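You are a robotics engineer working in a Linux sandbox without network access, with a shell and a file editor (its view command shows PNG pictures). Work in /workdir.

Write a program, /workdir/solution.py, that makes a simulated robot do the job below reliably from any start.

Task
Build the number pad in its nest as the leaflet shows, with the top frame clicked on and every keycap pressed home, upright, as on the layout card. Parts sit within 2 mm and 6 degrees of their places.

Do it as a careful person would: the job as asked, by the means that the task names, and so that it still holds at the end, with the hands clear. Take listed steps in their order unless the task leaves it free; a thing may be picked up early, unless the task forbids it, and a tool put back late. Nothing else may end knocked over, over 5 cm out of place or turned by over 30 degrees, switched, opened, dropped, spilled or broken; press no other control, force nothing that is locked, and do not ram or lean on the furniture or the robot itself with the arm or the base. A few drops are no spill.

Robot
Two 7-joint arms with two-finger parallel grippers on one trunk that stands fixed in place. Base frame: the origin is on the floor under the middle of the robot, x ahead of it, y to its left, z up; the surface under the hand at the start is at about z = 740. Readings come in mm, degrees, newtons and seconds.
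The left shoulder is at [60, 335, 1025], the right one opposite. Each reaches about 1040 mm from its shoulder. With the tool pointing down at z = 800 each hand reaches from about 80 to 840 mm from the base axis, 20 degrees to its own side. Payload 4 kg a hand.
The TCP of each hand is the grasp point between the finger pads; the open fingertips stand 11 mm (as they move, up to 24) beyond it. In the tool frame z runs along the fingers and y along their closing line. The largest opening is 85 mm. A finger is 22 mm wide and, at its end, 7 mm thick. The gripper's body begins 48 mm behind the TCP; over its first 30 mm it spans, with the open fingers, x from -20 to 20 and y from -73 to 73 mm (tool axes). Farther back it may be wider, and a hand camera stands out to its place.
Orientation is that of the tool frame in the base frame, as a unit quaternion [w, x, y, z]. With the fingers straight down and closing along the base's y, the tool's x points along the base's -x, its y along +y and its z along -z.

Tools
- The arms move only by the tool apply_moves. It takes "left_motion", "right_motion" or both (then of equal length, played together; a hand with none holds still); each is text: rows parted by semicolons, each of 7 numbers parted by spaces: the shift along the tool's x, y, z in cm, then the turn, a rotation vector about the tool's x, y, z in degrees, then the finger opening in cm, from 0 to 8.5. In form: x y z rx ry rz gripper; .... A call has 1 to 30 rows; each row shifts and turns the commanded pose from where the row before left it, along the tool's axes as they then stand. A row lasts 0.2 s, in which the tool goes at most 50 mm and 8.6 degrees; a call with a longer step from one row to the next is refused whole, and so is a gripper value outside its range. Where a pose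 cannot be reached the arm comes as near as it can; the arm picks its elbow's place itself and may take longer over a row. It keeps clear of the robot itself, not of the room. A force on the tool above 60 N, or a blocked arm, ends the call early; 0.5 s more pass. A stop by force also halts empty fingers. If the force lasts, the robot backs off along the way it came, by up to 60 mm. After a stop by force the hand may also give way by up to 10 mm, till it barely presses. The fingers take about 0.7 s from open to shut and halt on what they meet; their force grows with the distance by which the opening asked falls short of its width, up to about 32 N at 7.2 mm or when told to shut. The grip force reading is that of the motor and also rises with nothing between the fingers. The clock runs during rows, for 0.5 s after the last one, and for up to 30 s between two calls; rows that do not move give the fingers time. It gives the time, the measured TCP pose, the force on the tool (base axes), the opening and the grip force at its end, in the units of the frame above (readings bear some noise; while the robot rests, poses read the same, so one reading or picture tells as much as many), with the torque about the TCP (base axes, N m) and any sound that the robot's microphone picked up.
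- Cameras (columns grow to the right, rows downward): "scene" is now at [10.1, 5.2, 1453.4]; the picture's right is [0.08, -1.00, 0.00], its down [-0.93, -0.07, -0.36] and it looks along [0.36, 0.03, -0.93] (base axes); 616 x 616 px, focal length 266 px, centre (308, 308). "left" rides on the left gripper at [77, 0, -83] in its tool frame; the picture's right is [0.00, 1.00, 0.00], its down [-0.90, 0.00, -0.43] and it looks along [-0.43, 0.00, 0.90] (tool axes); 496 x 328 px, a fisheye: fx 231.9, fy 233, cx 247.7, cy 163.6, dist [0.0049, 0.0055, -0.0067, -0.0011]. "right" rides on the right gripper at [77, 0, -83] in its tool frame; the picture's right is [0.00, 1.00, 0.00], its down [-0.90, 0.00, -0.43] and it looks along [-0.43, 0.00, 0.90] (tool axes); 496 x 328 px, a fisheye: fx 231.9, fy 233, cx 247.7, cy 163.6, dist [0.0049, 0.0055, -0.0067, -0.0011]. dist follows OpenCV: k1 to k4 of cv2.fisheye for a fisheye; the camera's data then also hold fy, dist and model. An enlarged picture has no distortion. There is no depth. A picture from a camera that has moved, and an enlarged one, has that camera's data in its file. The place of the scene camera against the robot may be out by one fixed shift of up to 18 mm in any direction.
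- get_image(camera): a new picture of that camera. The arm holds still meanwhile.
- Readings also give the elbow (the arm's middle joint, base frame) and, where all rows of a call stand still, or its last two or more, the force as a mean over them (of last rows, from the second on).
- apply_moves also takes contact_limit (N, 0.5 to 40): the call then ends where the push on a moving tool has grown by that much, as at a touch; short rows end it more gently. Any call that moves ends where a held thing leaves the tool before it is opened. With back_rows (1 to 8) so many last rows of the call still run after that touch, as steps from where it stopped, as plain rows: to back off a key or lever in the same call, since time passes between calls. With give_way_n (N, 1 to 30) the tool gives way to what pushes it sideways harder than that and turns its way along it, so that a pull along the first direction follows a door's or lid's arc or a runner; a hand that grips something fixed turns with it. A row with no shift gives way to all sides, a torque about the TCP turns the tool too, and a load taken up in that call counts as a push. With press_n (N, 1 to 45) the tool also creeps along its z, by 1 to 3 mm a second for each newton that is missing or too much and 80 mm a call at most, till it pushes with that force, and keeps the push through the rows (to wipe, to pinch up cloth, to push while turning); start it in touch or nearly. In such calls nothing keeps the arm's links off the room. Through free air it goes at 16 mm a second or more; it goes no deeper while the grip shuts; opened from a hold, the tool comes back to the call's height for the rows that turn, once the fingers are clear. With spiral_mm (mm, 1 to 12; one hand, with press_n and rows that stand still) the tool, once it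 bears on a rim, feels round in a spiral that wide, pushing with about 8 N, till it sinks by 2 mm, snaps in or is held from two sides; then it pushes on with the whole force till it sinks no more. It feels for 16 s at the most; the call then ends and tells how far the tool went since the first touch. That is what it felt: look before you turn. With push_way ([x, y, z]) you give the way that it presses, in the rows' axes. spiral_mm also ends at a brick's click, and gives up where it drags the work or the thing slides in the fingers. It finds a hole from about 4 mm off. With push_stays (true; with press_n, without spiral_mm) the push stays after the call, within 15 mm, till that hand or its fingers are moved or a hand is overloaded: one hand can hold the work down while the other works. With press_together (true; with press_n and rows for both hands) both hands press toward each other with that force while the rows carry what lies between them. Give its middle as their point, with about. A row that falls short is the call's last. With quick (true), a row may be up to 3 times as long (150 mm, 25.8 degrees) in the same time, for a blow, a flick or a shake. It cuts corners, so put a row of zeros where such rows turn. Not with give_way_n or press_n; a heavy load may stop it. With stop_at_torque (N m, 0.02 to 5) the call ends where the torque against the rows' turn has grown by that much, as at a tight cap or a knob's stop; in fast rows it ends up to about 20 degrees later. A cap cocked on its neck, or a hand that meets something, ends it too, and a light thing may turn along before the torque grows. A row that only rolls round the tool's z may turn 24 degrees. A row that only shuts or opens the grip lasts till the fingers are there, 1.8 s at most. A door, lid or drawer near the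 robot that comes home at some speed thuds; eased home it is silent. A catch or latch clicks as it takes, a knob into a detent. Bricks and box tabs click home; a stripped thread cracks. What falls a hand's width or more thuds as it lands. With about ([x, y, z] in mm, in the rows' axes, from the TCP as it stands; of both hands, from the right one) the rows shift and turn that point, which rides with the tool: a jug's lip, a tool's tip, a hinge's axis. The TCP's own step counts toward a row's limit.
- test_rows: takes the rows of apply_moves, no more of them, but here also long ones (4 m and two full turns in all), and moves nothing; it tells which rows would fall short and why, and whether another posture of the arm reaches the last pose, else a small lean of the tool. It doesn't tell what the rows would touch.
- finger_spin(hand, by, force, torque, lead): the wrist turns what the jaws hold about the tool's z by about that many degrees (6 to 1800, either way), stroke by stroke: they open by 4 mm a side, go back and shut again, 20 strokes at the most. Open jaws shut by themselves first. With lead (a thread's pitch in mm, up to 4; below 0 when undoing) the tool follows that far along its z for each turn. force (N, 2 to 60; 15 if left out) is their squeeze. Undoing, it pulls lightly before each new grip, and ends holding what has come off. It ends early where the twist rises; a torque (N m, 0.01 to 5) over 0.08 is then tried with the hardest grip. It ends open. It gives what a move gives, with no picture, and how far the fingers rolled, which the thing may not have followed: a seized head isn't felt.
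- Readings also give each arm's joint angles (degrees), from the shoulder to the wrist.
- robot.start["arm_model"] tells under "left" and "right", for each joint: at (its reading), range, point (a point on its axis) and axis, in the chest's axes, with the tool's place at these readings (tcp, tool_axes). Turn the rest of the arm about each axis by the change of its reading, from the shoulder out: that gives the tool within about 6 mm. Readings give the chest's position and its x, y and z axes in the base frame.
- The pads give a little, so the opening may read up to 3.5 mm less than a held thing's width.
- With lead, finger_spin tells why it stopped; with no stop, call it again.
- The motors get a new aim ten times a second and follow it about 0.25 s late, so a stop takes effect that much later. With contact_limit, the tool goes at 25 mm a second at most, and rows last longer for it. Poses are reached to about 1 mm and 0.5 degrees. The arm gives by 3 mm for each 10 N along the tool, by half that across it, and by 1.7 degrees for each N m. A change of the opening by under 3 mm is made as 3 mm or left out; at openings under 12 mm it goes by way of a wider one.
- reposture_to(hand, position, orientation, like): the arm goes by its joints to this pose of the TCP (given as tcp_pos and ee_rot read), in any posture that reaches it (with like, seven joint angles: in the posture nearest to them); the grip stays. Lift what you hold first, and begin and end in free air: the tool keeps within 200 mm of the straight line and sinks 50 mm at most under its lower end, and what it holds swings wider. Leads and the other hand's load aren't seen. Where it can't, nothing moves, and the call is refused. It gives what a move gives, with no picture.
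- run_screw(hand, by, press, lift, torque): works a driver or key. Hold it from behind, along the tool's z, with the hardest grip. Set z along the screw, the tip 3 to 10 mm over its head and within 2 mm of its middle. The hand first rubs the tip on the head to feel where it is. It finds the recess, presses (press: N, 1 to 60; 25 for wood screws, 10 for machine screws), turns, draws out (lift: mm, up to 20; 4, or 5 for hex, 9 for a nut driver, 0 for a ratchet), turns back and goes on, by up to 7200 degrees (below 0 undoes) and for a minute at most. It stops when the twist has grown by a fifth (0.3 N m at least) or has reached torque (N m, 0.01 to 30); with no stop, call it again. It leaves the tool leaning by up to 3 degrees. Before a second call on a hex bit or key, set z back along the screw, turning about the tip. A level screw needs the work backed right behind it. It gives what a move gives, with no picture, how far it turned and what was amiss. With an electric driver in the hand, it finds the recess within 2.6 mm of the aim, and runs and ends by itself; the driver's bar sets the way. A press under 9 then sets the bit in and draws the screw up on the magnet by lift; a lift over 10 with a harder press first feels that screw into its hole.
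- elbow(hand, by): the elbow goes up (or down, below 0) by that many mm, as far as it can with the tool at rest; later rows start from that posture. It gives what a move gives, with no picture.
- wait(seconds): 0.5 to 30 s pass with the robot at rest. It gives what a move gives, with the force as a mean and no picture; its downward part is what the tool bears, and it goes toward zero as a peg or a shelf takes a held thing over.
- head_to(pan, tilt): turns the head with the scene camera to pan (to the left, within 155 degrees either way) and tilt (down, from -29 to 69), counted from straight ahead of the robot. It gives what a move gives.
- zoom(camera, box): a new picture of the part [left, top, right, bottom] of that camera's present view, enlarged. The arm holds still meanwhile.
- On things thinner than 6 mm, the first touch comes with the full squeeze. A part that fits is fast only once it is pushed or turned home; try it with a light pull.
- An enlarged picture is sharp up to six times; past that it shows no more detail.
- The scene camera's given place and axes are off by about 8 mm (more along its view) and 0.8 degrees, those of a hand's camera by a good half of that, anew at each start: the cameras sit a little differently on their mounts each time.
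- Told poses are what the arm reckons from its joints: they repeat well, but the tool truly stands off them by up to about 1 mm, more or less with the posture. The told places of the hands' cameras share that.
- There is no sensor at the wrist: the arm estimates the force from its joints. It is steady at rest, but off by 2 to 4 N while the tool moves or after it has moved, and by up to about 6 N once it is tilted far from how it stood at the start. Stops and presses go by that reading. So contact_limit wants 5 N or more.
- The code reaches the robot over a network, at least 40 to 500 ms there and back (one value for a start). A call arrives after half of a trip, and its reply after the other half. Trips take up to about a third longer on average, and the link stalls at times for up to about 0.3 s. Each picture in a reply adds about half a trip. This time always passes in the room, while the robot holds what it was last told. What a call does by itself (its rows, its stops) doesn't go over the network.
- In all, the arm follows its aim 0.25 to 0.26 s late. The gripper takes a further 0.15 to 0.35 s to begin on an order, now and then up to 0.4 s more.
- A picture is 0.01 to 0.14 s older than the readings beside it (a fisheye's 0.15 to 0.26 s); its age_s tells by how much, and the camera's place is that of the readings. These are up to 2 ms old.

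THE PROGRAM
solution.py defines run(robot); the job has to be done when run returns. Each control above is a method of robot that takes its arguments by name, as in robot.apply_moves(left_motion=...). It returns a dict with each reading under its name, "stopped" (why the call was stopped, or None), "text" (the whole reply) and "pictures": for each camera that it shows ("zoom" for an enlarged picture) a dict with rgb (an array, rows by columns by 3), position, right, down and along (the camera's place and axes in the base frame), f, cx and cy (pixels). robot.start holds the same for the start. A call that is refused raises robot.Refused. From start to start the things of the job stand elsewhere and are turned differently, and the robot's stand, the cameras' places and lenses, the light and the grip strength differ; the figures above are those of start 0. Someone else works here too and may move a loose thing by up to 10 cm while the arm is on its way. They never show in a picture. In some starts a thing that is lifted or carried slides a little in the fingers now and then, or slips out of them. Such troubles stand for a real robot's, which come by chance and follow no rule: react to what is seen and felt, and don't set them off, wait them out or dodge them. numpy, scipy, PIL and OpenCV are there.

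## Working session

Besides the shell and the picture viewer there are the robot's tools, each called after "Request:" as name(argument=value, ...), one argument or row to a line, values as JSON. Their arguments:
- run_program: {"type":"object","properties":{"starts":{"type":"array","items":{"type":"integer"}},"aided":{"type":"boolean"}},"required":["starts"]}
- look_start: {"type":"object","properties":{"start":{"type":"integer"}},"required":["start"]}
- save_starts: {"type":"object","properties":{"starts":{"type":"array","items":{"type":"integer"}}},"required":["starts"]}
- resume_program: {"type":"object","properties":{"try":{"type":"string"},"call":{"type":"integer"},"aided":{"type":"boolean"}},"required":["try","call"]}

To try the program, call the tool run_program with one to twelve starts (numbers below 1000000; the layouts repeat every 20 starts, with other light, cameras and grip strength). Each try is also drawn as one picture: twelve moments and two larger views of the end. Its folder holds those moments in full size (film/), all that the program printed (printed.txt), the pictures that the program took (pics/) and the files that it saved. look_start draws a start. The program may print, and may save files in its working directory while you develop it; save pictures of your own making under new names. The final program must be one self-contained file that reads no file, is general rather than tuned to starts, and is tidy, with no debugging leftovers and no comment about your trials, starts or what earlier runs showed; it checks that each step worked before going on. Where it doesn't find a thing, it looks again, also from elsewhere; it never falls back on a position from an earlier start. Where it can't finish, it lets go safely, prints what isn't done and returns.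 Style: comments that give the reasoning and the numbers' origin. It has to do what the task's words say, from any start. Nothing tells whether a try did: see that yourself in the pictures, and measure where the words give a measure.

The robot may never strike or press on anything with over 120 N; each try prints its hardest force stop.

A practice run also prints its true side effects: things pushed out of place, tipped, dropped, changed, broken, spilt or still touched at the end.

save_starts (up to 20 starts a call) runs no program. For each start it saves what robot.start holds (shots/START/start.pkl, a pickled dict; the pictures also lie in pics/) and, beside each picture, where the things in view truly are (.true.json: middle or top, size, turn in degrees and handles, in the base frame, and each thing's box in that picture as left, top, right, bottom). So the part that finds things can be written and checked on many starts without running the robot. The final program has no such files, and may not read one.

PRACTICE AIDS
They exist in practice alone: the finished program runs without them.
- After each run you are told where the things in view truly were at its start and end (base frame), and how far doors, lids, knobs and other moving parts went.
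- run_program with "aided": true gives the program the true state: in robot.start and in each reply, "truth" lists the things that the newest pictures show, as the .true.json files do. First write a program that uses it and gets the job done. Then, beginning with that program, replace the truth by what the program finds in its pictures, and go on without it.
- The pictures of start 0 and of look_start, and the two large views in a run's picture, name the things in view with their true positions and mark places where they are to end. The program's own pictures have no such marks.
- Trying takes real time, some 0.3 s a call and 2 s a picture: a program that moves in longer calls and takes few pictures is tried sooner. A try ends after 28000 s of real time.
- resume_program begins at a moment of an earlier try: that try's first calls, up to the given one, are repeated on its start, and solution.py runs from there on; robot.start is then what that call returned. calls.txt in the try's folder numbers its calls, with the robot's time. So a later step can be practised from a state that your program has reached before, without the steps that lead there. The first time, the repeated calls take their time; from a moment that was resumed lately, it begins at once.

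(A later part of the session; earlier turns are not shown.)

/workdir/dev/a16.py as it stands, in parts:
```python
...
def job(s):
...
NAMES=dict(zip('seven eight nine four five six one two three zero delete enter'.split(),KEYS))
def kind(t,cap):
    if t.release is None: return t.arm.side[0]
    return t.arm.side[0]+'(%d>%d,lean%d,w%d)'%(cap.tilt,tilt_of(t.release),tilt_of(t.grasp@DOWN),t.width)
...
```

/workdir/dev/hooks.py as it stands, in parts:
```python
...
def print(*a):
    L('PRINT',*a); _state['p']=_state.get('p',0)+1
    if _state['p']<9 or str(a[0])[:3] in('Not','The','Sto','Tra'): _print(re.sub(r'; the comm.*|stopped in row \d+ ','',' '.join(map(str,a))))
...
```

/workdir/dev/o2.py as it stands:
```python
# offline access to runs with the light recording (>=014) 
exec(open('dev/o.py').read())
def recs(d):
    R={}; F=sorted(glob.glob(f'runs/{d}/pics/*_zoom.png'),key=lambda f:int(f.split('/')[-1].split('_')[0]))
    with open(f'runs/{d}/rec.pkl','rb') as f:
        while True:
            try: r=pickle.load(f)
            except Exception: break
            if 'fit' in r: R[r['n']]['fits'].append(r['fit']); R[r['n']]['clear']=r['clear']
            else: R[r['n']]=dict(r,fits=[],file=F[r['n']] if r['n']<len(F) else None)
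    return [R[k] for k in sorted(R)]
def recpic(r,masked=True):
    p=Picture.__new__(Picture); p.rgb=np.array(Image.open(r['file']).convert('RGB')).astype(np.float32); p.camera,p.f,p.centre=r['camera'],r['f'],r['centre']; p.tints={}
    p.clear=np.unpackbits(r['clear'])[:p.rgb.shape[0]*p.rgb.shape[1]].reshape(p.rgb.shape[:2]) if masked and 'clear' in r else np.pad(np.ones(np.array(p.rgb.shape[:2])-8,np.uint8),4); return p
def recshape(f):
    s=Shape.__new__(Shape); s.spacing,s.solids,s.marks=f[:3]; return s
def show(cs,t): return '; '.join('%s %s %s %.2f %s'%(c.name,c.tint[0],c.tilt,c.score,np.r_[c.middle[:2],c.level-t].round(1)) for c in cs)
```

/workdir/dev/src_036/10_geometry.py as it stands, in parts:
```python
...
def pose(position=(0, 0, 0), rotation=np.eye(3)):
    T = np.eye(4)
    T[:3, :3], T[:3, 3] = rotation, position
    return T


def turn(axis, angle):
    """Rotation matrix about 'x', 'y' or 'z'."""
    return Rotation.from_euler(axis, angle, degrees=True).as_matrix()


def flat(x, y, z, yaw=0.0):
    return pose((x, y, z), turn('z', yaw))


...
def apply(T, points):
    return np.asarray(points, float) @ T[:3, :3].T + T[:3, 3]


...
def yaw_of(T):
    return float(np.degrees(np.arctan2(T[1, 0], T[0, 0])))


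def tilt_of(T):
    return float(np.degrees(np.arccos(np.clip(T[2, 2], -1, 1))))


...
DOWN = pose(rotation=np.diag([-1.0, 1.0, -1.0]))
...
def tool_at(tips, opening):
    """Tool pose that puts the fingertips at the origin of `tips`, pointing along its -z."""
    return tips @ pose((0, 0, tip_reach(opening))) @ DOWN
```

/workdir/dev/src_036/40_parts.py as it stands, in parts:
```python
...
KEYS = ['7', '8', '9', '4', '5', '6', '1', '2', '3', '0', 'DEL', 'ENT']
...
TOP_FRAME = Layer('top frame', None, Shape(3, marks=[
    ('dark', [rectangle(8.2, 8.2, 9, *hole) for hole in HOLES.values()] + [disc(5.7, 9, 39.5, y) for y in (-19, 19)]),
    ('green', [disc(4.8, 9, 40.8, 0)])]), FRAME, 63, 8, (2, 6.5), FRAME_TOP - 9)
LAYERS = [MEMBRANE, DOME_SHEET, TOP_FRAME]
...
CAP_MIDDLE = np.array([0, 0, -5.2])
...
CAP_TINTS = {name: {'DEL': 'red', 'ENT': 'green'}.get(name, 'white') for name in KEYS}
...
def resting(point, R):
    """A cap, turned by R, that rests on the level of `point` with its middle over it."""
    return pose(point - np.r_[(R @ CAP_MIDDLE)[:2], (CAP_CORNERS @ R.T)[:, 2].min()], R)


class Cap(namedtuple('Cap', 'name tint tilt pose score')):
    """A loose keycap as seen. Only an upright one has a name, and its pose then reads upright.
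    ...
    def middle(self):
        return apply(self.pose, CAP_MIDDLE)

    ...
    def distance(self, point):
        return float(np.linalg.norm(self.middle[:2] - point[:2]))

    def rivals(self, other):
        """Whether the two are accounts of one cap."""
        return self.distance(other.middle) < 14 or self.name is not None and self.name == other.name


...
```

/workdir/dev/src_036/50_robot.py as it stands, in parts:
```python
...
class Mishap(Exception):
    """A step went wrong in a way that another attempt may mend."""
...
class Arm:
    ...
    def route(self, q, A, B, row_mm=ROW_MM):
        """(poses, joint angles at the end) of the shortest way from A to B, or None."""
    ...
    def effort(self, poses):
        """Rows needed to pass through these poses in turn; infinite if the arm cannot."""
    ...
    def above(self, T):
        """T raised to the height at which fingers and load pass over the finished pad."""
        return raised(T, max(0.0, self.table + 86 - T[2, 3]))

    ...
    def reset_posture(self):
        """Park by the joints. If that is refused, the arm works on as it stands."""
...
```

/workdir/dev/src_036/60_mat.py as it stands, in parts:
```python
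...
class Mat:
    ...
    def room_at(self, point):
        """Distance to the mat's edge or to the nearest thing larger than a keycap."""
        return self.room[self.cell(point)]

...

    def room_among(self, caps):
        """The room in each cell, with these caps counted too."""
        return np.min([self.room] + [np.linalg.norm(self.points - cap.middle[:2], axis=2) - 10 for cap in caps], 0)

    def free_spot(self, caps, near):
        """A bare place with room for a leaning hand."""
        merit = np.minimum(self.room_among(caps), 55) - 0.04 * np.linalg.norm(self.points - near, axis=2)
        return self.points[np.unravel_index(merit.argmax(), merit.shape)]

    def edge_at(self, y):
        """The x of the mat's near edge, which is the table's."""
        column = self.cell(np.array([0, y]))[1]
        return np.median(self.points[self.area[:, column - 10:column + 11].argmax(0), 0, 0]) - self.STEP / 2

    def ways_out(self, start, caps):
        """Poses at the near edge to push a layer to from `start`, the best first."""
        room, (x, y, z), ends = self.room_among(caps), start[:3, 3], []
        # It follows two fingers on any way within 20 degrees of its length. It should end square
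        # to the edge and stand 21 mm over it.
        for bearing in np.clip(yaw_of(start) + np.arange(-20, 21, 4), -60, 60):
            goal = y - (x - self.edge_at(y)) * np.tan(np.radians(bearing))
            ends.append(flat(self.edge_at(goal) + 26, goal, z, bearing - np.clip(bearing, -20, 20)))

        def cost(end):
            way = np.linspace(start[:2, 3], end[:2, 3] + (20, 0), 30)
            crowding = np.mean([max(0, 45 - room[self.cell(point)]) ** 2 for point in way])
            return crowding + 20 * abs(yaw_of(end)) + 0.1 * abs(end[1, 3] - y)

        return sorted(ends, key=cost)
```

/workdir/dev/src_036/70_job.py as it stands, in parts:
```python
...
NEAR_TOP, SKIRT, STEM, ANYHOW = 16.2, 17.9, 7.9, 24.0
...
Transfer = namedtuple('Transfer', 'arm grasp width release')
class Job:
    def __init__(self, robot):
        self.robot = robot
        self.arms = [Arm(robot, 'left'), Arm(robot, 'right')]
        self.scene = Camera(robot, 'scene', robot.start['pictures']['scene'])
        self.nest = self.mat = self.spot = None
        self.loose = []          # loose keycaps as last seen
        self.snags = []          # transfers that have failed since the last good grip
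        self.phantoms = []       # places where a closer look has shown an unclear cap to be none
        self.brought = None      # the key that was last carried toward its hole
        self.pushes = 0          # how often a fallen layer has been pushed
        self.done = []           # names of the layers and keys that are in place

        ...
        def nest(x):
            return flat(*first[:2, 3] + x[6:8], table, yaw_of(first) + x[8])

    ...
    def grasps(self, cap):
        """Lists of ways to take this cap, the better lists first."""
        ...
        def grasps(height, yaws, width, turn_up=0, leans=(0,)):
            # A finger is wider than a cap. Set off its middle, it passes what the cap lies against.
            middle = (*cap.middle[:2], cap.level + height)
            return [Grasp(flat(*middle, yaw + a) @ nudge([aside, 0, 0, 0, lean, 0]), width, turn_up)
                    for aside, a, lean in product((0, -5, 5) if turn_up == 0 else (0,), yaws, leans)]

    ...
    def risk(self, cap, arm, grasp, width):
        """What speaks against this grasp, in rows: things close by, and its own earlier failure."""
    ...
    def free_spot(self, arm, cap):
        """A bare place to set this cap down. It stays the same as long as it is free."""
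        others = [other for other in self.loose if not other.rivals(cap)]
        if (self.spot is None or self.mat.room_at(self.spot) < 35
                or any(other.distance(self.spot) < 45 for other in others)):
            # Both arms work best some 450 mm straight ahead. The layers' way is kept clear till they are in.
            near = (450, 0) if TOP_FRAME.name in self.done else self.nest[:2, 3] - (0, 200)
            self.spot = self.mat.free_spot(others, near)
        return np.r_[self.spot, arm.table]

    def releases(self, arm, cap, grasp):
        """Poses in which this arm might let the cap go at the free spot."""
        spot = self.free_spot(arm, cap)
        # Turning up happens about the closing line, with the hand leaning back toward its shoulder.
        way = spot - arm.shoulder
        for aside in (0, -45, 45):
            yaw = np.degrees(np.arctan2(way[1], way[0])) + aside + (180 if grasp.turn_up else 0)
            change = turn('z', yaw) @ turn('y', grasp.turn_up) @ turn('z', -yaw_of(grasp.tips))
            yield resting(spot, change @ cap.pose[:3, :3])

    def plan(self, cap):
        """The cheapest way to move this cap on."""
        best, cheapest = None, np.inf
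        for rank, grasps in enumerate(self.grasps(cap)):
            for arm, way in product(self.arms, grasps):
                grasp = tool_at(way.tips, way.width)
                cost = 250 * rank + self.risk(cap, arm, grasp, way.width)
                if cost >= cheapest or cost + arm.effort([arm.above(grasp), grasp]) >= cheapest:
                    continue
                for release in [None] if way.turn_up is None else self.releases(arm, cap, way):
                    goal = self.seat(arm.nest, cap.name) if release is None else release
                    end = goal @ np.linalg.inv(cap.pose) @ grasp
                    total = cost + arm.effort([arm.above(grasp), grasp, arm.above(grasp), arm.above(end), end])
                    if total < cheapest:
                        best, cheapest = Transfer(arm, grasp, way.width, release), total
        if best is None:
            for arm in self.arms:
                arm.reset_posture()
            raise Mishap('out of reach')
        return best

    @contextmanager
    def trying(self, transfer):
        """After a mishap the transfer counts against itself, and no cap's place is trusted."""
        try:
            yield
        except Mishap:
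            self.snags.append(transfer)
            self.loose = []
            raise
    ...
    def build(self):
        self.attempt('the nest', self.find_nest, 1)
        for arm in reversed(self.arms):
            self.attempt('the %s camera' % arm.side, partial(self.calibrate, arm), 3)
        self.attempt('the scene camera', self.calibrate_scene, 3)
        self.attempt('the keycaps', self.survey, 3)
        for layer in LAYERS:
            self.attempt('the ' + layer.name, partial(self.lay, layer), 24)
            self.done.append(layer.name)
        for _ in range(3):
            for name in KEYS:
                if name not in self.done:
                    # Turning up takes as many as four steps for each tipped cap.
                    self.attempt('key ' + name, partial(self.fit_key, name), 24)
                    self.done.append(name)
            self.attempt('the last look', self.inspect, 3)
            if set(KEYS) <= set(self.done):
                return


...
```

View /workdir/pics/a.png

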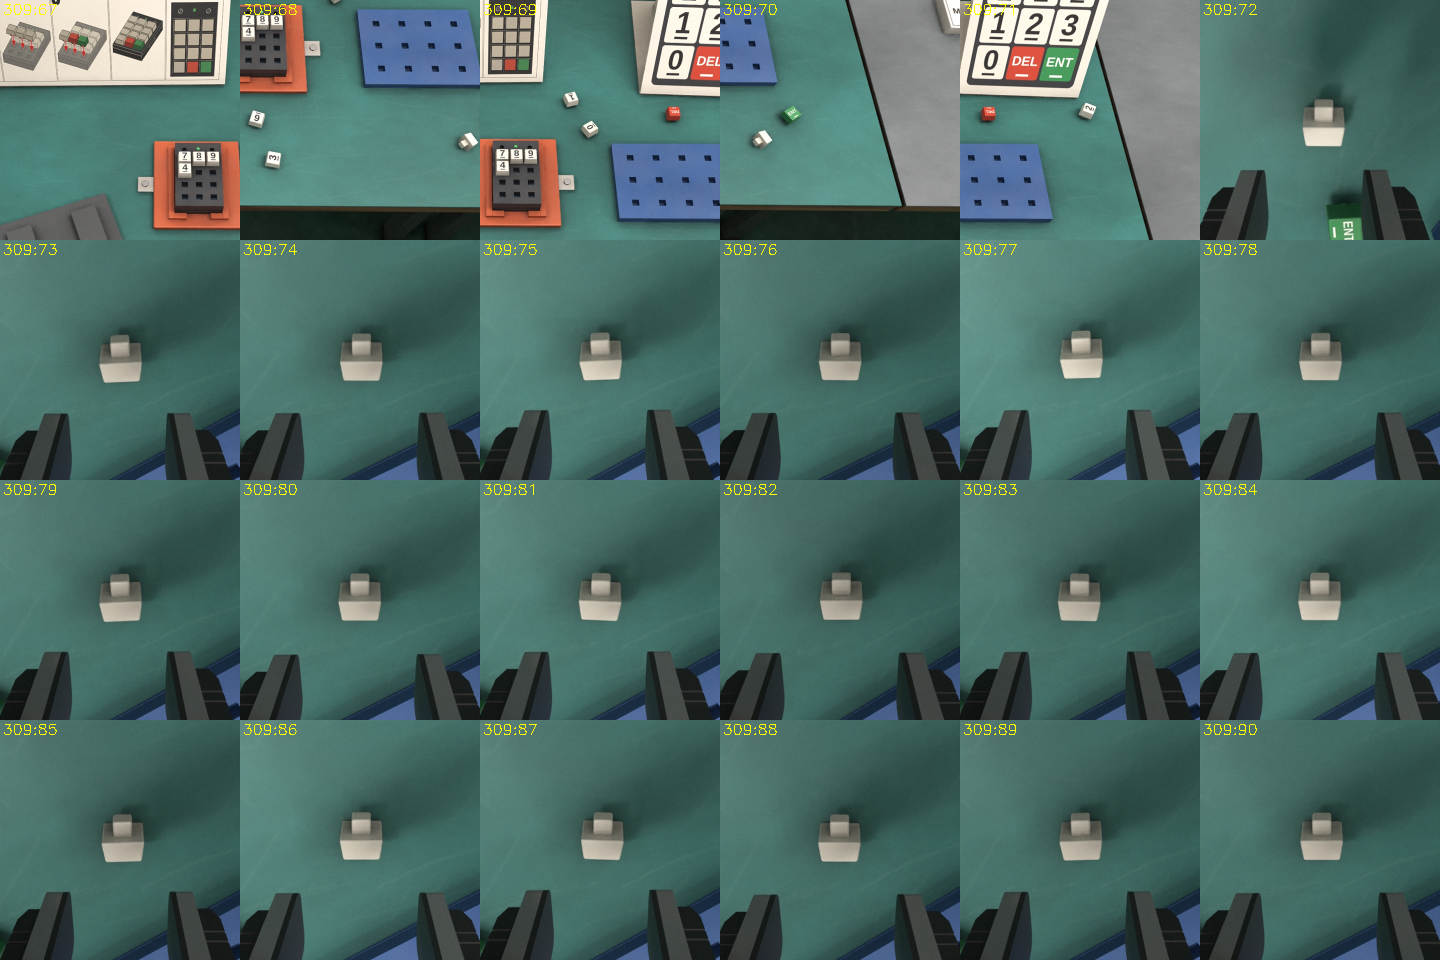

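```bash
cd /workdir && ls runs/039_start309/film; cat runs/039_start309/pics/351_zoom.json; echo; cat runs/039_start309/pics/353_zoom.json; echo; sed -n 320,372p runs/039_start309/calls.txt | tr '\n' ';'; cat dev/hooks.py; cat dev/o.py | head -60
```

```text
00_0s.png
01_41s.png
02_63s.png
03_99s.png
04_141s.png
05_199s.png
06_249s.png
07_350s.png
08_480s.png
09_625s.png
10_694s.png
11_779s.png
{"position": [280.4, -239.5, 908.9], "right": [0.567, 0.8237, -0.0007], "down": [0.7425, -0.5106, 0.4337], "along": [0.3568, -0.2465, -0.9011], "f": 795.9, "cx": 262.0, "cy": 254.0, "age_s": 0.183}
{"position": [279.5, -243.4, 909.5], "right": [0.5213, 0.8534, 0.0012], "down": [0.772, -0.4723, 0.4254], "along": [0.3636, -0.2209, -0.905], "f": 797.3, "cx": 266.1, "cy": 250.3, "age_s": 0.166}
320 427.8 s apply_moves;321 428.9 s apply_moves;322 430.5 s apply_moves;323 431.7 s apply_moves;324 431.7 s zoom;325 433.3 s apply_moves;326 433.4 s zoom;327 434.6 s apply_moves;328 436.4 s apply_moves;329 437.5 s apply_moves;330 438.8 s apply_moves;331 440.0 s apply_moves;332 441.6 s apply_moves;333 442.4 s apply_moves;334 444.1 s apply_moves;335 445.3 s apply_moves;336 446.8 s apply_moves;337 448.0 s apply_moves;338 448.1 s zoom;339 449.6 s apply_moves;340 449.7 s zoom;341 451.0 s apply_moves;342 452.7 s apply_moves;343 453.9 s apply_moves;344 455.1 s apply_moves;345 456.4 s apply_moves;346 458.0 s apply_moves;347 458.7 s apply_moves;348 460.7 s apply_moves;349 461.9 s apply_moves;350 463.4 s apply_moves;351 464.6 s apply_moves;352 464.6 s zoom;353 466.3 s apply_moves;354 466.3 s zoom;355 467.5 s apply_moves;356 469.3 s apply_moves;357 470.4 s apply_moves;358 471.7 s apply_moves;359 472.9 s apply_moves;360 474.5 s apply_moves;361 475.3 s apply_moves;362 477.2 s apply_moves;363 478.2 s apply_moves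;364 479.8 s apply_moves;365 480.9 s apply_moves;366 481.0 s zoom;367 482.6 s apply_moves;368 482.6 s zoom;369 483.9 s apply_moves;370 485.7 s apply_moves;371 486.8 s apply_moves;372 488.1 s apply_moves;

# ---- development only
import pickle, traceback, sys, time as _time
_log=open('log.txt','w'); _recf=open('rec.pkl','wb'); _state={'t':0,'n':0,'limit':1500}
def L(*a): _log.write('%6.1f '%_state['t']+' '.join(str(x) for x in a)+'\n'); _log.flush()
def REC(**k): pickle.dump(k,_recf); _recf.flush()
np.set_printoptions(precision=2,suppress=True,linewidth=200)
def _who(n=2):
    f=sys._getframe(n); names=[]
    while f and len(names)<3:
        if f.f_code.co_name not in('w','look','<listcomp>','<genexpr>','attempt','build','run','<module>'): names.append(f.f_code.co_name)
        f=f.f_back
    return '<'.join(names)
_print=print
def print(*a):
    L('PRINT',*a); _state['p']=_state.get('p',0)+1
    if _state['p']<9 or str(a[0])[:3] in('Not','The','Sto','Tra'): _print(re.sub(r'; the comm.*|stopped in row \d+ ','',' '.join(map(str,a))))
def _hook():
    global fit
    mv=Arm.move
    def w(self,goal=None,grip=None,*a,**k):
        who=_who(); h=len(self.heard)
        if _state['t']>_state['limit']: raise RuntimeError('dev time limit')
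        try: return mv(self,goal,grip,*a,**k)
        finally:
            _state['t']=self.readings['t']; T=self.tool
            L(' ',self.side[0],who,T[:3,3],'yaw %.0f'%yaw_of(T@DOWN),'' if goal is None else 'err %s'%(T-goal)[:3,3],'open %.1f/%.0fN'%(self.opening,self.readings[self.side+'_finger_force']),'F',np.array(self.readings[self.side+'_contact_force']).round(),'q',self.joints.round().astype(int),(self.readings['stopped'] or '').replace('the force on the tool changed by as much as was asked','TOUCH'),self.heard[h:])
    Arm.move=w
    lk=Camera.look
    def w(self,point,radius,carrier=np.eye(4)):
        p=lk(self,point,radius,carrier); p.n=_state['n']; _state['n']+=1; j=_state['job']
        REC(n=p.n,who=_who(),cam=self.name,camera=p.camera,f=p.f,centre=p.centre,tool=carrier,point=point,t=_state['t'],done=list(j.done),nest=[a.nest for a in j.arms],opening=[a.opening for a in j.arms]); L('PIC',p.n,self.name,_who()); return p
    Camera.look=w
    ft=fit
    def w(picture,shape,T,doubt,reaches=(2.0,1.0,.6),prior=None,axes=np.eye(3)):
        R,a=ft(picture,shape,T,doubt,reaches,prior,axes); who=_who()
        if not who.startswith('identify'):
            P=T if prior is None else prior
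            L('FIT',who.split('<')[0],'%.2f'%a,step_of(R),'d',np.r_[(R-P)[:3,3]@axes,rotvec(R[:3,:3]@P[:3,:3].T)@axes]); REC(n=picture.n,fit=(shape.spacing,shape.solids,shape.marks,R,P,a),clear=np.packbits(picture.clear))
        return R,a
    fit=w
    ci=Job.caps_in
    def w(self,picture,nest,*a,**k):
        t=_time.process_time(); r=ci(self,picture,nest,*a,**k); L('CAPS %.1fs'%(_time.process_time()-t),'; '.join('%s %s %s %.2f %s'%(c.name,c.tint[0],c.tilt,c.score,np.r_[c.middle[:2],c.level-nest[2,3]].round(1)) for c in r))
        for c in r: s=cap_shape(c.tint,c.name); REC(n=picture.n,fit=(s.spacing,s.solids,s.marks,c.pose,c.pose,c.score),clear=np.packbits(picture.clear))
        return r
    Job.caps_in=w
    for nm in('lay','fit_key','in_holes','press','insert','calibrate'):
        def mk(f,nm):
            def w(self,*a,**k):
                if nm in('lay','fit_key'): L('==',nm,getattr(a[0],'name',a[0]))
                r=f(self,*a,**k); L('RET',nm,r,step_of(a[0].camera.error) if nm=='calibrate' else ''); return r
            return w
        setattr(Job,nm,mk(getattr(Job,nm),nm))
    ini=Job.__init__
    def w(self,robot): ini(self,robot); _state['job']=self
    Job.__init__=w
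_hook(); _run=run
def run(robot):
    t0=_time.process_time()
    try: _run(robot)
    except Exception: print(traceback.format_exc()[-700:])
    finally: L('cpu',_time.process_time()-t0)
import glob,sys,time,json
from PIL import Image
for _f in ['dev/head.py']+sorted(glob.glob('src/*.py')): exec(open(_f).read())
np.set_printoptions(precision=2,suppress=True,linewidth=200)
S10=(10,15,16,18,19,8,5,1)
def data(s): return pickle.load(open(f'runs/010_start{s}/data.pkl','rb'))
def overlay(p,items,crop=None,size=None):
    k=3; im=cv2.resize(p.rgb.astype(np.uint8),None,fx=k,fy=k,interpolation=cv2.INTER_CUBIC)
    im[cv2.resize(p.clear,None,fx=k,fy=k)==0]//=2
    for shape,T in items:
        for tint,pts,px,n in shape.edges(p,T):
            for q,nn in zip(px,n):
                a=(q+.5)*k-.5; cv2.circle(im,tuple(np.round(a).astype(int).tolist()),2,(255,255,0),-1); cv2.line(im,tuple(np.round(a).astype(int).tolist()),tuple(np.round(a+nn*6).astype(int).tolist()),(255,0,255),1)
    if crop is not None:
        c=((p.project(crop[0])+.5)*k).astype(int); h=int(crop[1]*p.scale(crop[0])*k); im=cv2.getRectSubPix(im,(2*h,2*h),tuple(map(float,c)))
    return im if size is None else cv2.resize(im,(size,size),interpolation=cv2.INTER_AREA)
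def sheet(ims,cols,out='pics/a.png'):
    ims=list(ims)
    while len(ims)%cols: ims.append(ims[0]*0)
    Image.fromarray(np.vstack([np.hstack(ims[i:i+cols]) for i in range(0,len(ims),cols)]).astype(np.uint8)).save(out)
def six(T): return np.r_[T[:3,3],rotvec(T)]
from scipy.optimize import least_squares, minimize
PL=Shape(4,[('red',block(139.2,119.2,0,8))])
def solve_cam(views,table):
    corners=rectangle(140,120,8)
    def miss(x):
        N=flat(*(views[0][1][:2,3]+x[6:8]),table,yaw_of(views[0][1])+x[8])
        return np.r_[np.ravel([apply(tool@nudge(x[:6])@np.linalg.inv(tool)@seen,corners)-apply(N,corners) for tool,seen in views])/0.7, x[:6]/[5,5,5,.5,.5,.5]]
    r=least_squares(miss,np.zeros(9)); x=r.x
    return nudge(x[:6]),flat(*(views[0][1][:2,3]+x[6:8]),table,yaw_of(views[0][1])+x[8]),x,r.fun[:-6]*.7
def calib(d):
    out={}
    for h in('left','right'):
        views=[]
        for sh in d['shots']:
            if sh['tag']=='nest' and sh['cam']==h:
                p=Picture(sh['pic']); c=sh['truth']['bottom case']['centre']
                best=[]
                for dz in(-8,0,8):
                    sc,T=search(p,PL,[flat(c[0],c[1],740+dz,a) for a in(-3,0,3)],20,1.5)[0]; best.append((sc,T))
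                T=max(best,key=lambda b:b[0])[1]
                T,q=fit(p,PL,T,[10,10,10,3,3,3],(5,2,1,.6)); views.append((sh['tool'],T))
        out[h]=solve_cam(views,740)
    return out
def pic(sh,cal):
    if sh['cam']=='scene': return Picture(sh['pic'])
    return Picture(sh['pic'],sh['tool']@cal[sh['cam']][0]@np.linalg.inv(sh['tool']))
def cost(p,shape,T,reach=.8):
    m,n=match_edges(p,shape,T,reach); sc=p.scale(T[:3,3])
    e=((p.project(apply(T,m[:,:3]))-m[:,3:5])*m[:,5:]).sum(1)/sc
    return (np.sum(e**2/(e**2+.3**2))+(n-len(m)))/max(n,1)
```

```bash
cd /workdir && cat dev/a24.py; echo ------; cat dev/a16.py; ls shots | tr '\n' ' '; cat dev/head.py
```

```text
# offline Monte Carlo of righting sequences
sys_argv=__import__('sys').argv; ELBOW_W=float(sys_argv[1])
exec(open('dev/a16.py').read())
def put(a,q,T):
    x,y,z,w=Rotation.from_matrix(T[:3,:3]).as_quat(); a.readings[a.side+'_joint angles']=q; a.readings[a.side+'_tcp_pos']=T[:3,3]; a.readings[a.side+'_ee_rot']=[w,x,y,z]
rng=np.random.default_rng(1); steps=[]; D=[]; Z=[]
for s in range(0,20,int(sys_argv[2])):
    j,Dd=job(s); others=[Cap(NAMES[k.split()[0]],'white',0,resting(np.r_[t['centre'][:2],740],np.eye(3)),1.2) for k,t in Dd.items() if k.endswith('keycap')]
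    home={a:a.joints for a in j.arms}
    for rep in range(3):
        for a in j.arms: put(a,home[a],a.parking)
        j.spot=None; rest=others[rep*4:]
        while True:
            p=j.nest[:3,3]+[rng.uniform(-200,170),rng.uniform(-300,150),0]
            if j.mat.room_at(p)>25 and all(c.distance(p)>35 for c in rest): break
        tilt=(180,97,48)[rep]; cap=Cap(None,'white',tilt,resting(p,turn('z',rng.uniform(0,360))@turn('y',tilt)),1.0); seq=[]
        for n in range(9):
            j.loose=rest+[cap]
            try: t=j.plan(cap)
            except Mishap: seq.append('X'); break
            a=t.arm
            for o in j.arms:
                if o is not a: put(o,home[o],o.parking)
            end=t.release@np.linalg.inv(cap.pose)@t.grasp; q,here=a.joints,a.tool; dm=999
            up=a.above(tool_at(flat(*apply(t.release,CAP_MIDDLE),yaw_of(end@DOWN)),16))
            for g in(a.above(t.grasp),t.grasp,a.above(t.grasp),a.above(end),end,a.above(end),up):
                w=a.route(q,here,g)
                if w is None: seq.append('!'); break
                q,here=w[1],g; e=a.forward(q)[2]; dm=min(dm,np.hypot(*e[:2])); Z.append(e[2])
            put(a,q,here); D.append(dm); tl=min((0,48,97,180),key=lambda v:abs(v-tilt_of(t.release)))
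            seq.append('%s%d%s(%d)'%(a.side[0],tl,'A' if t.width==ANYHOW else '',dm))
            cap=Cap(None,'white',tl,t.release,1.0)
            if tl==0: break
        steps.append(len(seq)-(4,2,1)[rep])
        if steps[-1]>1 or 'X' in seq or '!' in seq: print(s,tilt,p[:2].round(),*seq)
D=np.array(D); print('extra steps',np.bincount(np.array(steps)+1),'elbow<160: %d of %d'%((D<160).sum(),len(D)),'min z',min(Z))
------
# offline planning check for all layouts
exec(open('dev/o2.py').read())
class R: pass
def job(s):
    r=R(); r.start=pickle.load(open(f'shots/{s}/start.pkl','rb')); j=Job(r)
    T=json.load(open(f'shots/{s}/pics/000_scene.true.json'))['things']; D={t['name']:t for t in T}
    p=Picture(r.start['pictures']['scene'])
    for cam in('left','right'):
        for t in json.load(open(f'shots/{s}/pics/000_{cam}.true.json'))['things']: D.setdefault(t['name'],t)
    if 'keycap carrier' in D: c=np.array(D['keycap carrier']['centre'])+[0,215,0]
    else: c=search(p,NEST,[flat(480,0,740)],300,3)[0][1][:3,3]
    j.nest=flat(c[0],c[1],740)
    seen=search(p,NEST,[j.nest],45,3)[0][1]; p.camera=pose(j.nest[:3,3]-seen[:3,3])@p.camera
    j.mat=Mat(p,j.nest)
    for a in j.arms:
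        a.nest=j.nest; q=a.route(a.joints,a.tool,a.parking)[1]; x,y,z,w=Rotation.from_matrix(a.parking[:3,:3]).as_quat()
        a.readings=dict(a.readings); a.readings[a.side+'_joint angles']=q; a.readings[a.side+'_tcp_pos']=a.parking[:3,3]; a.readings[a.side+'_ee_rot']=[w,x,y,z]; a.reset_posture=lambda:None
    return j,D
NAMES=dict(zip('seven eight nine four five six one two three zero delete enter'.split(),KEYS))
def kind(t,cap):
    if t.release is None: return t.arm.side[0]
    return t.arm.side[0]+'(%d>%d,lean%d,w%d)'%(cap.tilt,tilt_of(t.release),tilt_of(t.grasp@DOWN),t.width)
if sys.argv[0].endswith('a16.py'):
  for s in range(20):
    j,D=job(s); caps=[]; t0=time.time()
    for n,k in NAMES.items():
        t=D.get(n+' keycap')
        if not t: print('unseen',n); continue
        tilt=min((0,48,97,180),key=lambda a:abs(a-t['tilt']))
        caps.append(Cap(k if tilt==0 else None,CAP_TINTS[k],tilt,resting(np.r_[t['centre'][:2],t['foot_top_z'][0]],turn('z',t['yaw']+90)@turn('y',tilt)),1.1))
    j.loose=caps; j.done=[l.name for l in LAYERS]; out=[]
    for c in caps:
        try: out.append(kind(j.plan(c),c))
        except Mishap: out.append('NONE%s'%c.middle.round())
    print(s,j.nest[:2,3],' '.join(out),'spot',None if j.spot is None else j.spot[:2],'%.0fs'%(time.time()-t0), j.arms[0].joints.round() if s==0 else '')
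0 1 10 100 101 102 103 104 105 106 107 108 109 11 110 111 112 113 114 115 116 117 118 119 12 13 14 15 16 17 18 19 2 3 4 5 6 62 7 8 9 import pickle
```

```bash
cd /workdir && cat > dev/a40.py <<'E'
# why no turning up at the spot of 309?
exec(open('dev/a16.py').read())
def put(a,q,T):
    x,y,z,w=Rotation.from_matrix(T[:3,:3]).as_quat(); a.readings[a.side+'_joint angles']=q; a.readings[a.side+'_tcp_pos']=T[:3,3]; a.readings[a.side+'_ee_rot']=[w,x,y,z]
j,D=job(9)
rest=[Cap(n,CAP_TINTS[n],0,resting(np.array([x,y,740.]),np.eye(3)),1.2) for n,(x,y) in {'6':(347,-67),'1':(597,-160),'2':(578,-450),'3':(291,-86),'0':(544,-184),'DEL':(572,-306),'ENT':(352,-376)}.items()]
j.done=[l.name for l in LAYERS]+KEYS[:4]
cap=Cap(None,'white',97,resting(np.array([340,-281,740.]),turn('z',-33)@turn('y',97)),1.0); j.loose=rest+[cap]
print('spot',j.free_spot(j.arms[1],cap)); j.spot=np.array([340.,-281])
t=j.plan(cap); print(kind(t,cap))
for rank,gs in enumerate(j.grasps(cap)):
    for a,way in product(j.arms,gs[:8]):
        g=tool_at(way.tips,way.width)
        e=[a.effort([a.above(g),g,a.above(g),a.above(r@np.linalg.inv(cap.pose)@g),r@np.linalg.inv(cap.pose)@g]) for r in j.releases(a,cap,way)]
        print(rank,a.side,round(yaw_of(way.tips)),'risk %.0f'%j.risk(cap,a,g,way.width),'to grasp',np.round(a.effort([a.above(g),g])),'all',np.round(e))
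# map: where can the leaning release be reached, by which arm?
print('     '+' '.join('%4d'%y for y in range(300,-501,-50)))
for x in range(700,199,-50):
    row=[]
    for y in range(300,-501,-50):
        s=''
        for a in j.arms:
            p=np.array([x,y,740.]); way=p-a.shoulder; ok=0
            for aside in(0,-45,45):
                yaw=np.degrees(np.arctan2(way[1],way[0]))+aside+180
                g=tool_at(flat(x,y,751.5,yaw),SKIRT); end=tool_at(flat(x,y,751.5,yaw)@pose(rotation=turn('y',48)),SKIRT)
                ok+=a.effort([a.above(g),g,a.above(end),end])<np.inf
            s+=a.side[0]+str(ok) if ok else '..'
        row.append(s)
    print('%4d '%x+' '.join(row))
E
time python3 dev/a40.py
```

```text
spot [468.  57. 740.]
r(97>97,lean0,w24)
0 left 147 risk 0 to grasp inf all [inf inf inf]
0 right 147 risk 0 to grasp 24.0 all [inf inf inf]
2 left -33 risk 0 to grasp inf all [inf inf inf]
2 left 12 risk 0 to grasp inf all [inf inf inf]
2 left 57 risk 0 to grasp inf all [inf inf inf]
2 left 102 risk 0 to grasp inf all [inf inf inf]
2 left 147 risk 0 to grasp inf all [inf inf inf]
2 left -168 risk 0 to grasp inf all [inf inf inf]
2 left -123 risk 0 to grasp inf all [inf inf inf]
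2 left -78 risk 0 to grasp inf all [inf inf inf]
2 right -33 risk 0 to grasp 9.0 all [20. 14. 25.]
2 right 12 risk 0 to grasp 10.0 all [15. 21. 21.]
2 right 57 risk 0 to grasp 16.0 all [inf inf inf]
2 right 102 risk 0 to grasp 29.0 all [67. 61. 40.]
2 right 147 risk 0 to grasp 24.0 all [46. 51. 40.]
2 right -168 risk 0 to grasp 18.0 all [45. 40. 40.]
2 right -123 risk 0 to grasp 13.0 all [35. 29. 40.]
2 right -78 risk 0 to grasp 9.0 all [25. 20. 31.]
      300  250  200  150  100   50    0  -50 -100 -150 -200 -250 -300 -350 -400 -450 -500
 700 l3.. l3.. l3.. l3.. l3.. l3.. l3r3 ..r3 ..r3 ..r3 ..r3 ..r3 ..r3 ..r3 ..r3 ..r3 ..r3
 650 l3.. l3.. l3.. l3.. l3.. l3r3 l3r3 l3r3 ..r3 ..r3 ..r3 ..r3 ..r3 ..r3 ..r3 ..r3 ..r3
 600 l3.. l3.. l3.. l3r3 l3r3 l3r3 l3r3 l3r3 l3r3 l3r3 ..r3 ..r3 ..r3 ..r3 ..r3 ..r3 ..r3
 550 l2.. l2.. l3r3 l3r3 l3r3 l3r3 l3r3 l3r3 l3r3 l3r3 l3r3 ..r2 ..r2 ..r2 ..r2 ..r3 ..r3
 500 l2.. l2.. l2r3 l2r3 l2r3 l3r3 l3r3 l3r3 l3r2 l3r2 l3r2 ..r2 ..r2 ..r2 ..r2 ..r2 ..r2
 450 l2.. l2.. l2r3 l2r3 l2r3 l2r3 l3r3 l3r2 l3r2 l3r2 l3r2 ..r2 ..r2 ..r2 ..r2 ..r2 ..r2
 400 .... l1.. l1r3 l2r3 l2r3 l2r3 l2r2 l3r2 l3r2 l3r2 l3r1 ..r1 .... .... ..r1 ..r1 ..r2
 350 .... .... ..r3 ..r3 l1r3 l2r2 l2r2 l2r2 l3r1 l3.. l3.. .... .... .... .... .... ....
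 300 .... .... ..r3 ..r3 ..r2 l1r2 l2r2 l2r1 l2.. l3.. l3.. .... .... .... .... .... ....
 250 .... .... ..r3 ..r3 ..r2 ..r2 l2r2 l2.. l2.. l3.. l3.. .... .... .... .... .... ....
 200 .... .... ..r3 ..r2 ..r1 ..r2 l1r1 l2.. l2.. l2.. l3.. .... .... .... .... .... ....
real	0m20.223s
user	0m20.277s
sys	0m0.088s
```

```bash
cd /workdir && python3 - <<'E'
import re
p='src/60_mat.py'; s=open(p).read()
old=s[s.index('    def room_among(self, caps):'):s.index('    def edge_at')]
new='''    def room_among(self, places):
        """The room in each cell, with a cap counted at each of these places too."""
        return np.min([self.room] + [np.linalg.norm(self.points - place[:2], axis=2) - 10 for place in places], 0)

    def free_spot(self, taken, near):
        """A bare place with room for a leaning hand."""
        merit = np.minimum(self.room_among(taken), 55) - 0.04 * np.linalg.norm(self.points - near, axis=2)
        return self.points[np.unravel_index(merit.argmax(), merit.shape)]

'''
s=s.replace(old,new)
s=s.replace("room, (x, y, z), ends = self.room_among(caps), start[:3, 3], []","room, (x, y, z), ends = self.room_among(cap.middle for cap in caps), start[:3, 3], []")
open(p,'w').write(s)

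p='src/70_job.py'; s=open(p).read()
s=s.replace('''        self.brought = None      # the key''','''        self.poor_spots = []     # free spots at which a cap could not be got any further
        self.brought = None      # the key''')
old=s[s.index("        others = [other for other in self.loose if not other.rivals(cap)]\n        if (self.spot is None"):s.index("        return np.r_[self.spot, arm.table]")]
new='''        taken = [other.middle[:2] for other in self.loose if not other.rivals(cap)] + self.poor_spots
        if (self.spot is None or self.mat.room_at(self.spot) < 35
                or any(np.linalg.norm(place - self.spot) < 45 for place in taken)):
            # Both arms work best some 450 mm straight ahead. The layers' way is kept clear till they are in.
            near = (450, 0) if TOP_FRAME.name in self.done else self.nest[:2, 3] - (0, 200)
            self.spot = self.mat.free_spot(taken, near)
'''
s=s.replace(old,new)
open(p,'w').write(s)
E
grep -n "at_spot" src/70_job.py
```

```text
532:        at_spot = self.spot is not None and cap.distance(self.spot) < 15
535:                    [] if at_spot else grasps(11.5, (0, 180), SKIRT, 0, (0, -15, 15)), anyhow]
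537:        return [grasps(7.5, quarters, SKIRT, 78, [-30]) if at_spot else grasps(12, quarters, STEM), [], anyhow]
```

```bash
cd /workdir && python3 - <<'E'
p='src/70_job.py'; s=open(p).read()
s=s.replace('''        at_spot = self.spot is not None and cap.distance(self.spot) < 15
''','''        at_spot = self.at_spot(cap)
''')
s=s.replace('''    def releases(self, arm, cap, grasp):''','''    def at_spot(self, cap):
        return self.spot is not None and cap.distance(self.spot) < 15

    def releases(self, arm, cap, grasp):''')
s=s.replace('''        best, cheapest = None, np.inf
        for rank''','''        best, cheapest, turn_up = None, np.inf, 0
        for rank''')
s=s.replace('''                        best, cheapest = Transfer(arm, grasp, way.width, release), total
        if best is None:''','''                        best, cheapest, turn_up = Transfer(arm, grasp, way.width, release), total, way.turn_up
        if turn_up == 0 and self.at_spot(cap):
            # Carrying it to where it lies would mend nothing, so another spot is chosen.
            self.poor_spots.append(self.spot)
            self.spot = None
            return self.plan(cap)
        if best is None:''')
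s=s.replace('''            self.done.append(layer.name)
''','''            self.done.append(layer.name)
        self.spot = None      # the middle of the mat may be used from here on
''')
open(p,'w').write(s)
E
cat > dev/a41.py <<'E'
# offline Monte Carlo of righting sequences, with the spot forced to random (often bad) places
exec(open('dev/a16.py').read())
def put(a,q,T):
    x,y,z,w=Rotation.from_matrix(T[:3,:3]).as_quat(); a.readings[a.side+'_joint angles']=q; a.readings[a.side+'_tcp_pos']=T[:3,3]; a.readings[a.side+'_ee_rot']=[w,x,y,z]
rng=np.random.default_rng(int(sys.argv[1])); steps=[]
for s in range(int(sys.argv[1])%2,20,2):
    j,Dd=job(s); others=[Cap(NAMES[k.split()[0]],'white',0,resting(np.r_[t['centre'][:2],740],np.eye(3)),1.2) for k,t in Dd.items() if k.endswith('keycap')]
    home={a:a.joints for a in j.arms}; j.done=[l.name for l in LAYERS]
    for rep in range(3):
        for a in j.arms: put(a,home[a],a.parking)
        rest=others[rng.integers(0,6):]; j.poor_spots=[]
        def free(room,box):
            for _ in range(2000):
                p=np.array([rng.uniform(*box[:2]),rng.uniform(*box[2:]),740])
                if j.mat.room_at(p)>room and all(c.distance(p)>room+10 for c in rest): return p
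        p=free(25,(j.nest[0,3]-200,j.nest[0,3]+170,j.nest[1,3]-350,j.nest[1,3]+200))
        sp=free(36,(250,420,-450,-230)); j.spot=None if sp is None or sys.argv[2]=='0' else sp[:2]
        tilt=(180,97,48)[rep]; cap=Cap(None,'white',tilt,resting(p,turn('z',rng.uniform(0,360))@turn('y',tilt)),1.0); seq=[]
        for n in range(12):
            j.loose=rest+[cap]
            try: t=j.plan(cap)
            except Mishap: seq.append('X'); break
            a=t.arm
            for o in j.arms:
                if o is not a: put(o,home[o],o.parking)
            end=t.release@np.linalg.inv(cap.pose)@t.grasp; q,here=a.joints,a.tool
            up=a.above(tool_at(flat(*apply(t.release,CAP_MIDDLE),yaw_of(end@DOWN)),16))
            for g in(a.above(t.grasp),t.grasp,a.above(t.grasp),a.above(end),end,a.above(end),up):
                w=a.route(q,here,g)
                if w is None: seq.append('!'); break
                q,here=w[1],g
            put(a,q,here); tl=min((0,48,97,180),key=lambda v:abs(v-tilt_of(t.release)))
            seq.append('%s%d%s(%d,%d)'%(a.side[0],tl,'A' if t.width==ANYHOW else '',*j.spot))
            cap=Cap(None,'white',tl,t.release,1.0)
            if tl==0: break
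        steps.append(len(seq)-(4,2,1)[rep])
        if steps[-1]>1 or 'X' in seq or '!' in seq: print(s,tilt,p[:2].round(),*seq)
print('extra steps',np.bincount(np.array(steps)+1))
E
nproc; (time python3 dev/a41.py 0 1 > /tmp/a.txt) 2>&1 | grep real & python3 dev/a41.py 1 1 > /tmp/b.txt; wait; cat /tmp/a.txt /tmp/b.txt
```

```text
2
real	1m0.206s
0 180 [ 310. -302.] X
2 97 [558. -10.] ! l48(259,-376) X
4 180 [279. 240.] X
4 48 [211. 139.] ! r48(261,-264) r48(509,-28) r0(509,-28)
6 180 [ 356. -292.] r180(349,-328) r180(388,45) r97(388,45) l180(388,45) r97(388,45) l97(388,45) l97(388,45) l48(388,45) r48(388,45) r97(388,45) r97(388,45) r180(388,45)
8 180 [ 590. -381.] r180(360,-389) r180(363,36) l97(363,36) r97(363,36) r48(363,36) r0(363,36)
10 180 [615. 184.] X
10 48 [283.  74.] ! l0(398,-346)
14 97 [ 389. -377.] ! r97(273,-295) r97(534,85) l48(534,85) l0(534,85)
16 180 [ 246. -219.] X
16 97 [282.  41.] ! l48(311,-377) r0(511,24)
16 48 [271.  52.] ! l0(273,-381)
18 180 [ 593. -287.] ! r180(290,-269) l97(290,-269) r97(536,-5) l48(536,-5) l0(536,-5)
18 97 [ 355. -435.] r97(282,-235) r97(536,-5) r48(536,-5) r0(536,-5)
1 180 [ 544. -100.] X
5 180 [ 729. -191.] r180(367,-339) ! l97(367,-339) r48(432,-35) r0(432,-35)
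5 97 [409. -47.] ! l48(380,-334) r0(432,-35)
7 48 [534.  78.] ! l0(357,-370)
9 180 [ 342. -116.] r180(352,-260) l97(352,-260) r180(488,97) l97(488,97) l97(488,97) l97(488,97) l48(488,97) l48(488,97) ! l97(488,97) l97(488,97) l180(488,97) l97(488,97)
9 97 [ 273. -322.] ! r97(276,-337) r97(488,97) l48(488,97) l0(488,97)
13 180 [413. 127.] r180(337,-383) r180(502,107) l97(502,107) l97(502,107) r48(502,107) r0(502,107)
13 97 [324.  83.] ! l48(325,-353) r0(338,3)
15 48 [ 297. -200.] ! l0(342,-361)
19 180 [ 575. -319.] X
19 97 [ 588. -175.] r97(296,-312) r97(564,-2) r48(564,-2) r0(564,-2)Traceback (most recent call last):
  File "/workdir/dev/a41.py", line 38, in <module>
    print('extra steps',np.bincount(np.array(steps)+1))
                        ~~~~~~~~~~~^^^^^^^^^^^^^^^^^^^
ValueError: 'list' argument must have no negative elements
```

```bash
cd /workdir && python3 - <<'E'
p='src/70_job.py'; s=open(p).read()
old=s[s.index("        if turn_up == 0 and self.at_spot(cap):"):s.index("    @contextmanager")]
print(old)
new='''        if best is None or turn_up == 0 and self.at_spot(cap):
            # The spot may be what is out of reach, and carrying a cap to where it lies mends nothing.
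            self.poor_spots += [] if self.spot is None else [self.spot]
            self.spot = None
            if best:
                return self.plan(cap)
            for arm in self.arms:
                arm.reset_posture()
            raise Mishap('out of reach')
        return best

'''
s=s.replace(old,new)
s=s.replace("        self.poor_spots = []     # free spots at which a cap could not be got any further\n","        self.poor_spots = []     # free spots that have proved of no use\n")
open(p,'w').write(s)
p='dev/a41.py'; s=open(p).read()
s=s.replace("except Mishap: seq.append('X'); break","except Mishap: seq.append('X'); continue")
s=s.replace("cap=Cap(None,'white',tl,t.release,1.0)","nz=t.release[:3,2]; cap=Cap(None,'white',tl,resting(np.r_[apply(t.release,CAP_MIDDLE)[:2],740],turn('z',np.degrees(np.arctan2(nz[1],nz[0])) if tl in(48,97) else yaw_of(t.release))@turn('y',tl)),1.0)")
s=s.replace("np.array(steps)+1","np.array(steps)+3")
open(p,'w').write(s)
E
python3 dev/a41.py 0 1 > /tmp/a.txt & python3 dev/a41.py 1 1 > /tmp/b.txt; wait; cat /tmp/a.txt /tmp/b.txt; echo natural spots; python3 dev/a41.py 2 0 > /tmp/a.txt & python3 dev/a41.py 3 0 > /tmp/b.txt; wait; cat /tmp/a.txt /tmp/b.txt
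```

```text
        if turn_up == 0 and self.at_spot(cap):
            # Carrying it to where it lies would mend nothing, so another spot is chosen.
            self.poor_spots.append(self.spot)
            self.spot = None
            return self.plan(cap)
        if best is None:
            for arm in self.arms:
                arm.reset_posture()
            raise Mishap('out of reach')
        return best


0 180 [ 310. -302.] X r180(538,1) l97(538,1) l48(538,1) l0(538,1)
2 97 [558. -10.] ! l48(259,-376) X X X X X X X X X X X
4 180 [279. 240.] X X X X X X X X X X X X
4 48 [211. 139.] ! r48(261,-264) X r48(509,-28) r0(509,-28)
10 180 [615. 184.] X l180(360,-87) r97(360,-87) r48(360,-87) r0(360,-87)
10 97 [293. 215.] l48(281,-302) X r48(360,-87) l0(360,-87)
10 48 [283.  74.] ! l0(398,-346)
14 97 [ 389. -377.] ! r97(273,-295) X r97(534,85) l48(534,85) l0(534,85)
16 180 [ 246. -219.] X l180(511,24) l97(511,24) l48(511,24) l0(511,24)
16 97 [282.  41.] ! l48(311,-377) r0(511,24)
16 48 [271.  52.] ! l0(273,-381)
18 180 [ 593. -287.] ! r180(290,-269) l97(290,-269) r97(536,-5) l48(536,-5) l0(536,-5)
18 97 [ 355. -435.] r97(282,-235) X r97(536,-5) r48(536,-5) r0(536,-5)
extra steps [ 0  0  0  7 16  2  1  2  0  0  0  1  0  0  1]
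1 180 [ 544. -100.] X r180(509,-62) r97(509,-62) r48(509,-62) r0(509,-62)
5 180 [ 729. -191.] r180(367,-339) ! l97(367,-339) r48(432,-35) r0(432,-35)
5 97 [409. -47.] ! l48(380,-334) r0(432,-35)
7 48 [534.  78.] ! l0(357,-370)
9 97 [ 273. -322.] ! r97(276,-337) X r97(488,97) l48(488,97) l0(488,97)
9 48 [ 277. -329.] X r48(468,57) r0(468,57)
13 97 [324.  83.] ! l48(325,-353) r0(338,3)
15 48 [ 297. -200.] ! l0(342,-361)
19 180 [ 575. -319.] X r180(564,-2) l97(564,-2) l48(564,-2) l0(564,-2)
19 97 [ 588. -175.] r97(296,-312) X r97(564,-2) r48(564,-2) r0(564,-2)
extra steps [ 0  0  0 14 13  1  1  1]
natural spots
12 180 [391. 242.] l180(386,15) l97(386,15) l48(386,15) ! l0(386,15)
16 180 [ 259. -332.] X X X X X X X X X X X X
extra steps [ 0  0  0 24  5  0  0  0  0  0  0  1]
9 180 [ 421. -185.] r180(468,57) l97(468,57) l48(468,57) ! l0(468,57)
extra steps [ 0  0  0 29  1]
```

```bash
cd /workdir && cat > dev/a42.py <<'E'
# map of plan failures near the right shoulder, per rest pose
exec(open('dev/a16.py').read())
j,D=job(int(sys.argv[1])); j.done=[l.name for l in LAYERS]; print('nest',j.nest[:2,3],'edge',j.mat.edge_at(-250))
rng=np.random.default_rng(0)
for tilt in eval(sys.argv[2]):
    print('tilt',tilt); ys=range(-130,-500,-50); print('     '+' '.join('%4d'%y for y in ys))
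    for x in range(320,199,-30):
        row=[]
        for y in ys:
            s=''
            for rep in range(2):
                j.spot=None; j.poor_spots=[]
                cap=Cap('5' if tilt==0 else None,'white',tilt,resting(np.array([x,y,740.]),turn('z',rng.uniform(0,360))@turn('y',tilt or 0)),1.0); j.loose=[cap]
                try: t=j.plan(cap); s+=(t.arm.side[0].upper() if t.width==ANYHOW else t.arm.side[0])+str(int(round(tilt_of(t.grasp@DOWN)/10)))
                except Mishap: s+='..'
            row.append(s)
        print('%4d '%x+' '.join(row),flush=True)
E
time (python3 dev/a42.py 4 "(0,None,180)" > /tmp/a.txt & python3 dev/a42.py 4 "(97,48)" > /tmp/b.txt; wait); cat /tmp/a.txt /tmp/b.txt
```

```text
nest [405.  72.] edge 179.0
tilt 0
     -130 -180 -230 -280 -330 -380 -430 -480
 320 r0r0 r0r0 r0r0 r0r0 r0r0 r0r0 r0r0 r0r0
 290 r0r0 r0r0 r0r0 r1r1 r1r1 r1r1 r0r0 r0r0
 260 r0r0 r0r0 l0l0 r1r1 r1r1 r1r1 r1r1 r0r0
 230 r0r0 l0l0 l0l0 r1r2 r2r1 r1r1 r1r1 r1r1
 200 r0l0 l0l0 l0l0 r2r2 r2r2 r2r2 r1r2 r1r1
tilt None
     -130 -180 -230 -280 -330 -380 -430 -480
 320 R0R0 R0R0 R0R0 R0R0 R0R0 R0R0 R0R0 R0R0
 290 R0R0 R0R0 R0R0 .... .... .... R0R0 R0R0
 260 R0R0 R0R0 L0L0 .... .... .... .... R0R0
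 230 R0R0 L0L0 L0L0 .... .... .... .... ....
 200 R0R0 L0L0 L0L0 .... .... .... .... ....
tilt 180
     -130 -180 -230 -280 -330 -380 -430 -480
 320 r0r0 r0r0 r0r0 r0r0 r0r0 r0r0 r0r0 r0r0
 290 r0r0 r0r0 r0r0 r0.. .... .... r0r0 r0r0
 260 r0r0 r0r0 l0l0 .... .... .... .... r0r0
 230 r0r0 l0l0 l0l0 .... .... .... .... ....
 200 r0r0 l0l0 l0l0 .... .... .... .... ....
nest [405.  72.] edge 179.0
tilt 97
     -130 -180 -230 -280 -330 -380 -430 -480
 320 l0r0 r0r0 r0r0 r0r0 r0r0 r0r0 r0r0 r0r0
 290 l0r0 r0r0 r0r0 r2r2 r2r2 r2r2 r0r0 r0r0
 260 r0l0 r0r0 r2r2 r2r2 r2r2 r2r2 r2r2 r0r0
 230 r0l0 l0r2 l2r2 l2r2 r2.. ..r2 r2.. r2r2
 200 r0l0 r2l0 l2r2 .... .... .... ..r2 r2r2
tilt 48
     -130 -180 -230 -280 -330 -380 -430 -480
 320 l0r0 r0r0 r0r0 r0r0 r0r0 r0r0 r0r0 r0r0
 290 r0l0 r0r0 r0r0 r2r2 r2r2 r2r2 r0r0 r0r0
 260 l0l0 r0r0 r2r2 r2r2 r1r2 r2r1 r2r2 r0r0
 230 r0r0 l0l0 l2r2 l2r2 ..r2 r2r2 r1r2 r2r2
 200 r0l0 l0l0 l1l2 .... .... .... r2.. r2r2
real	2m50.775s
user	3m54.439s
sys	0m0.105s
```

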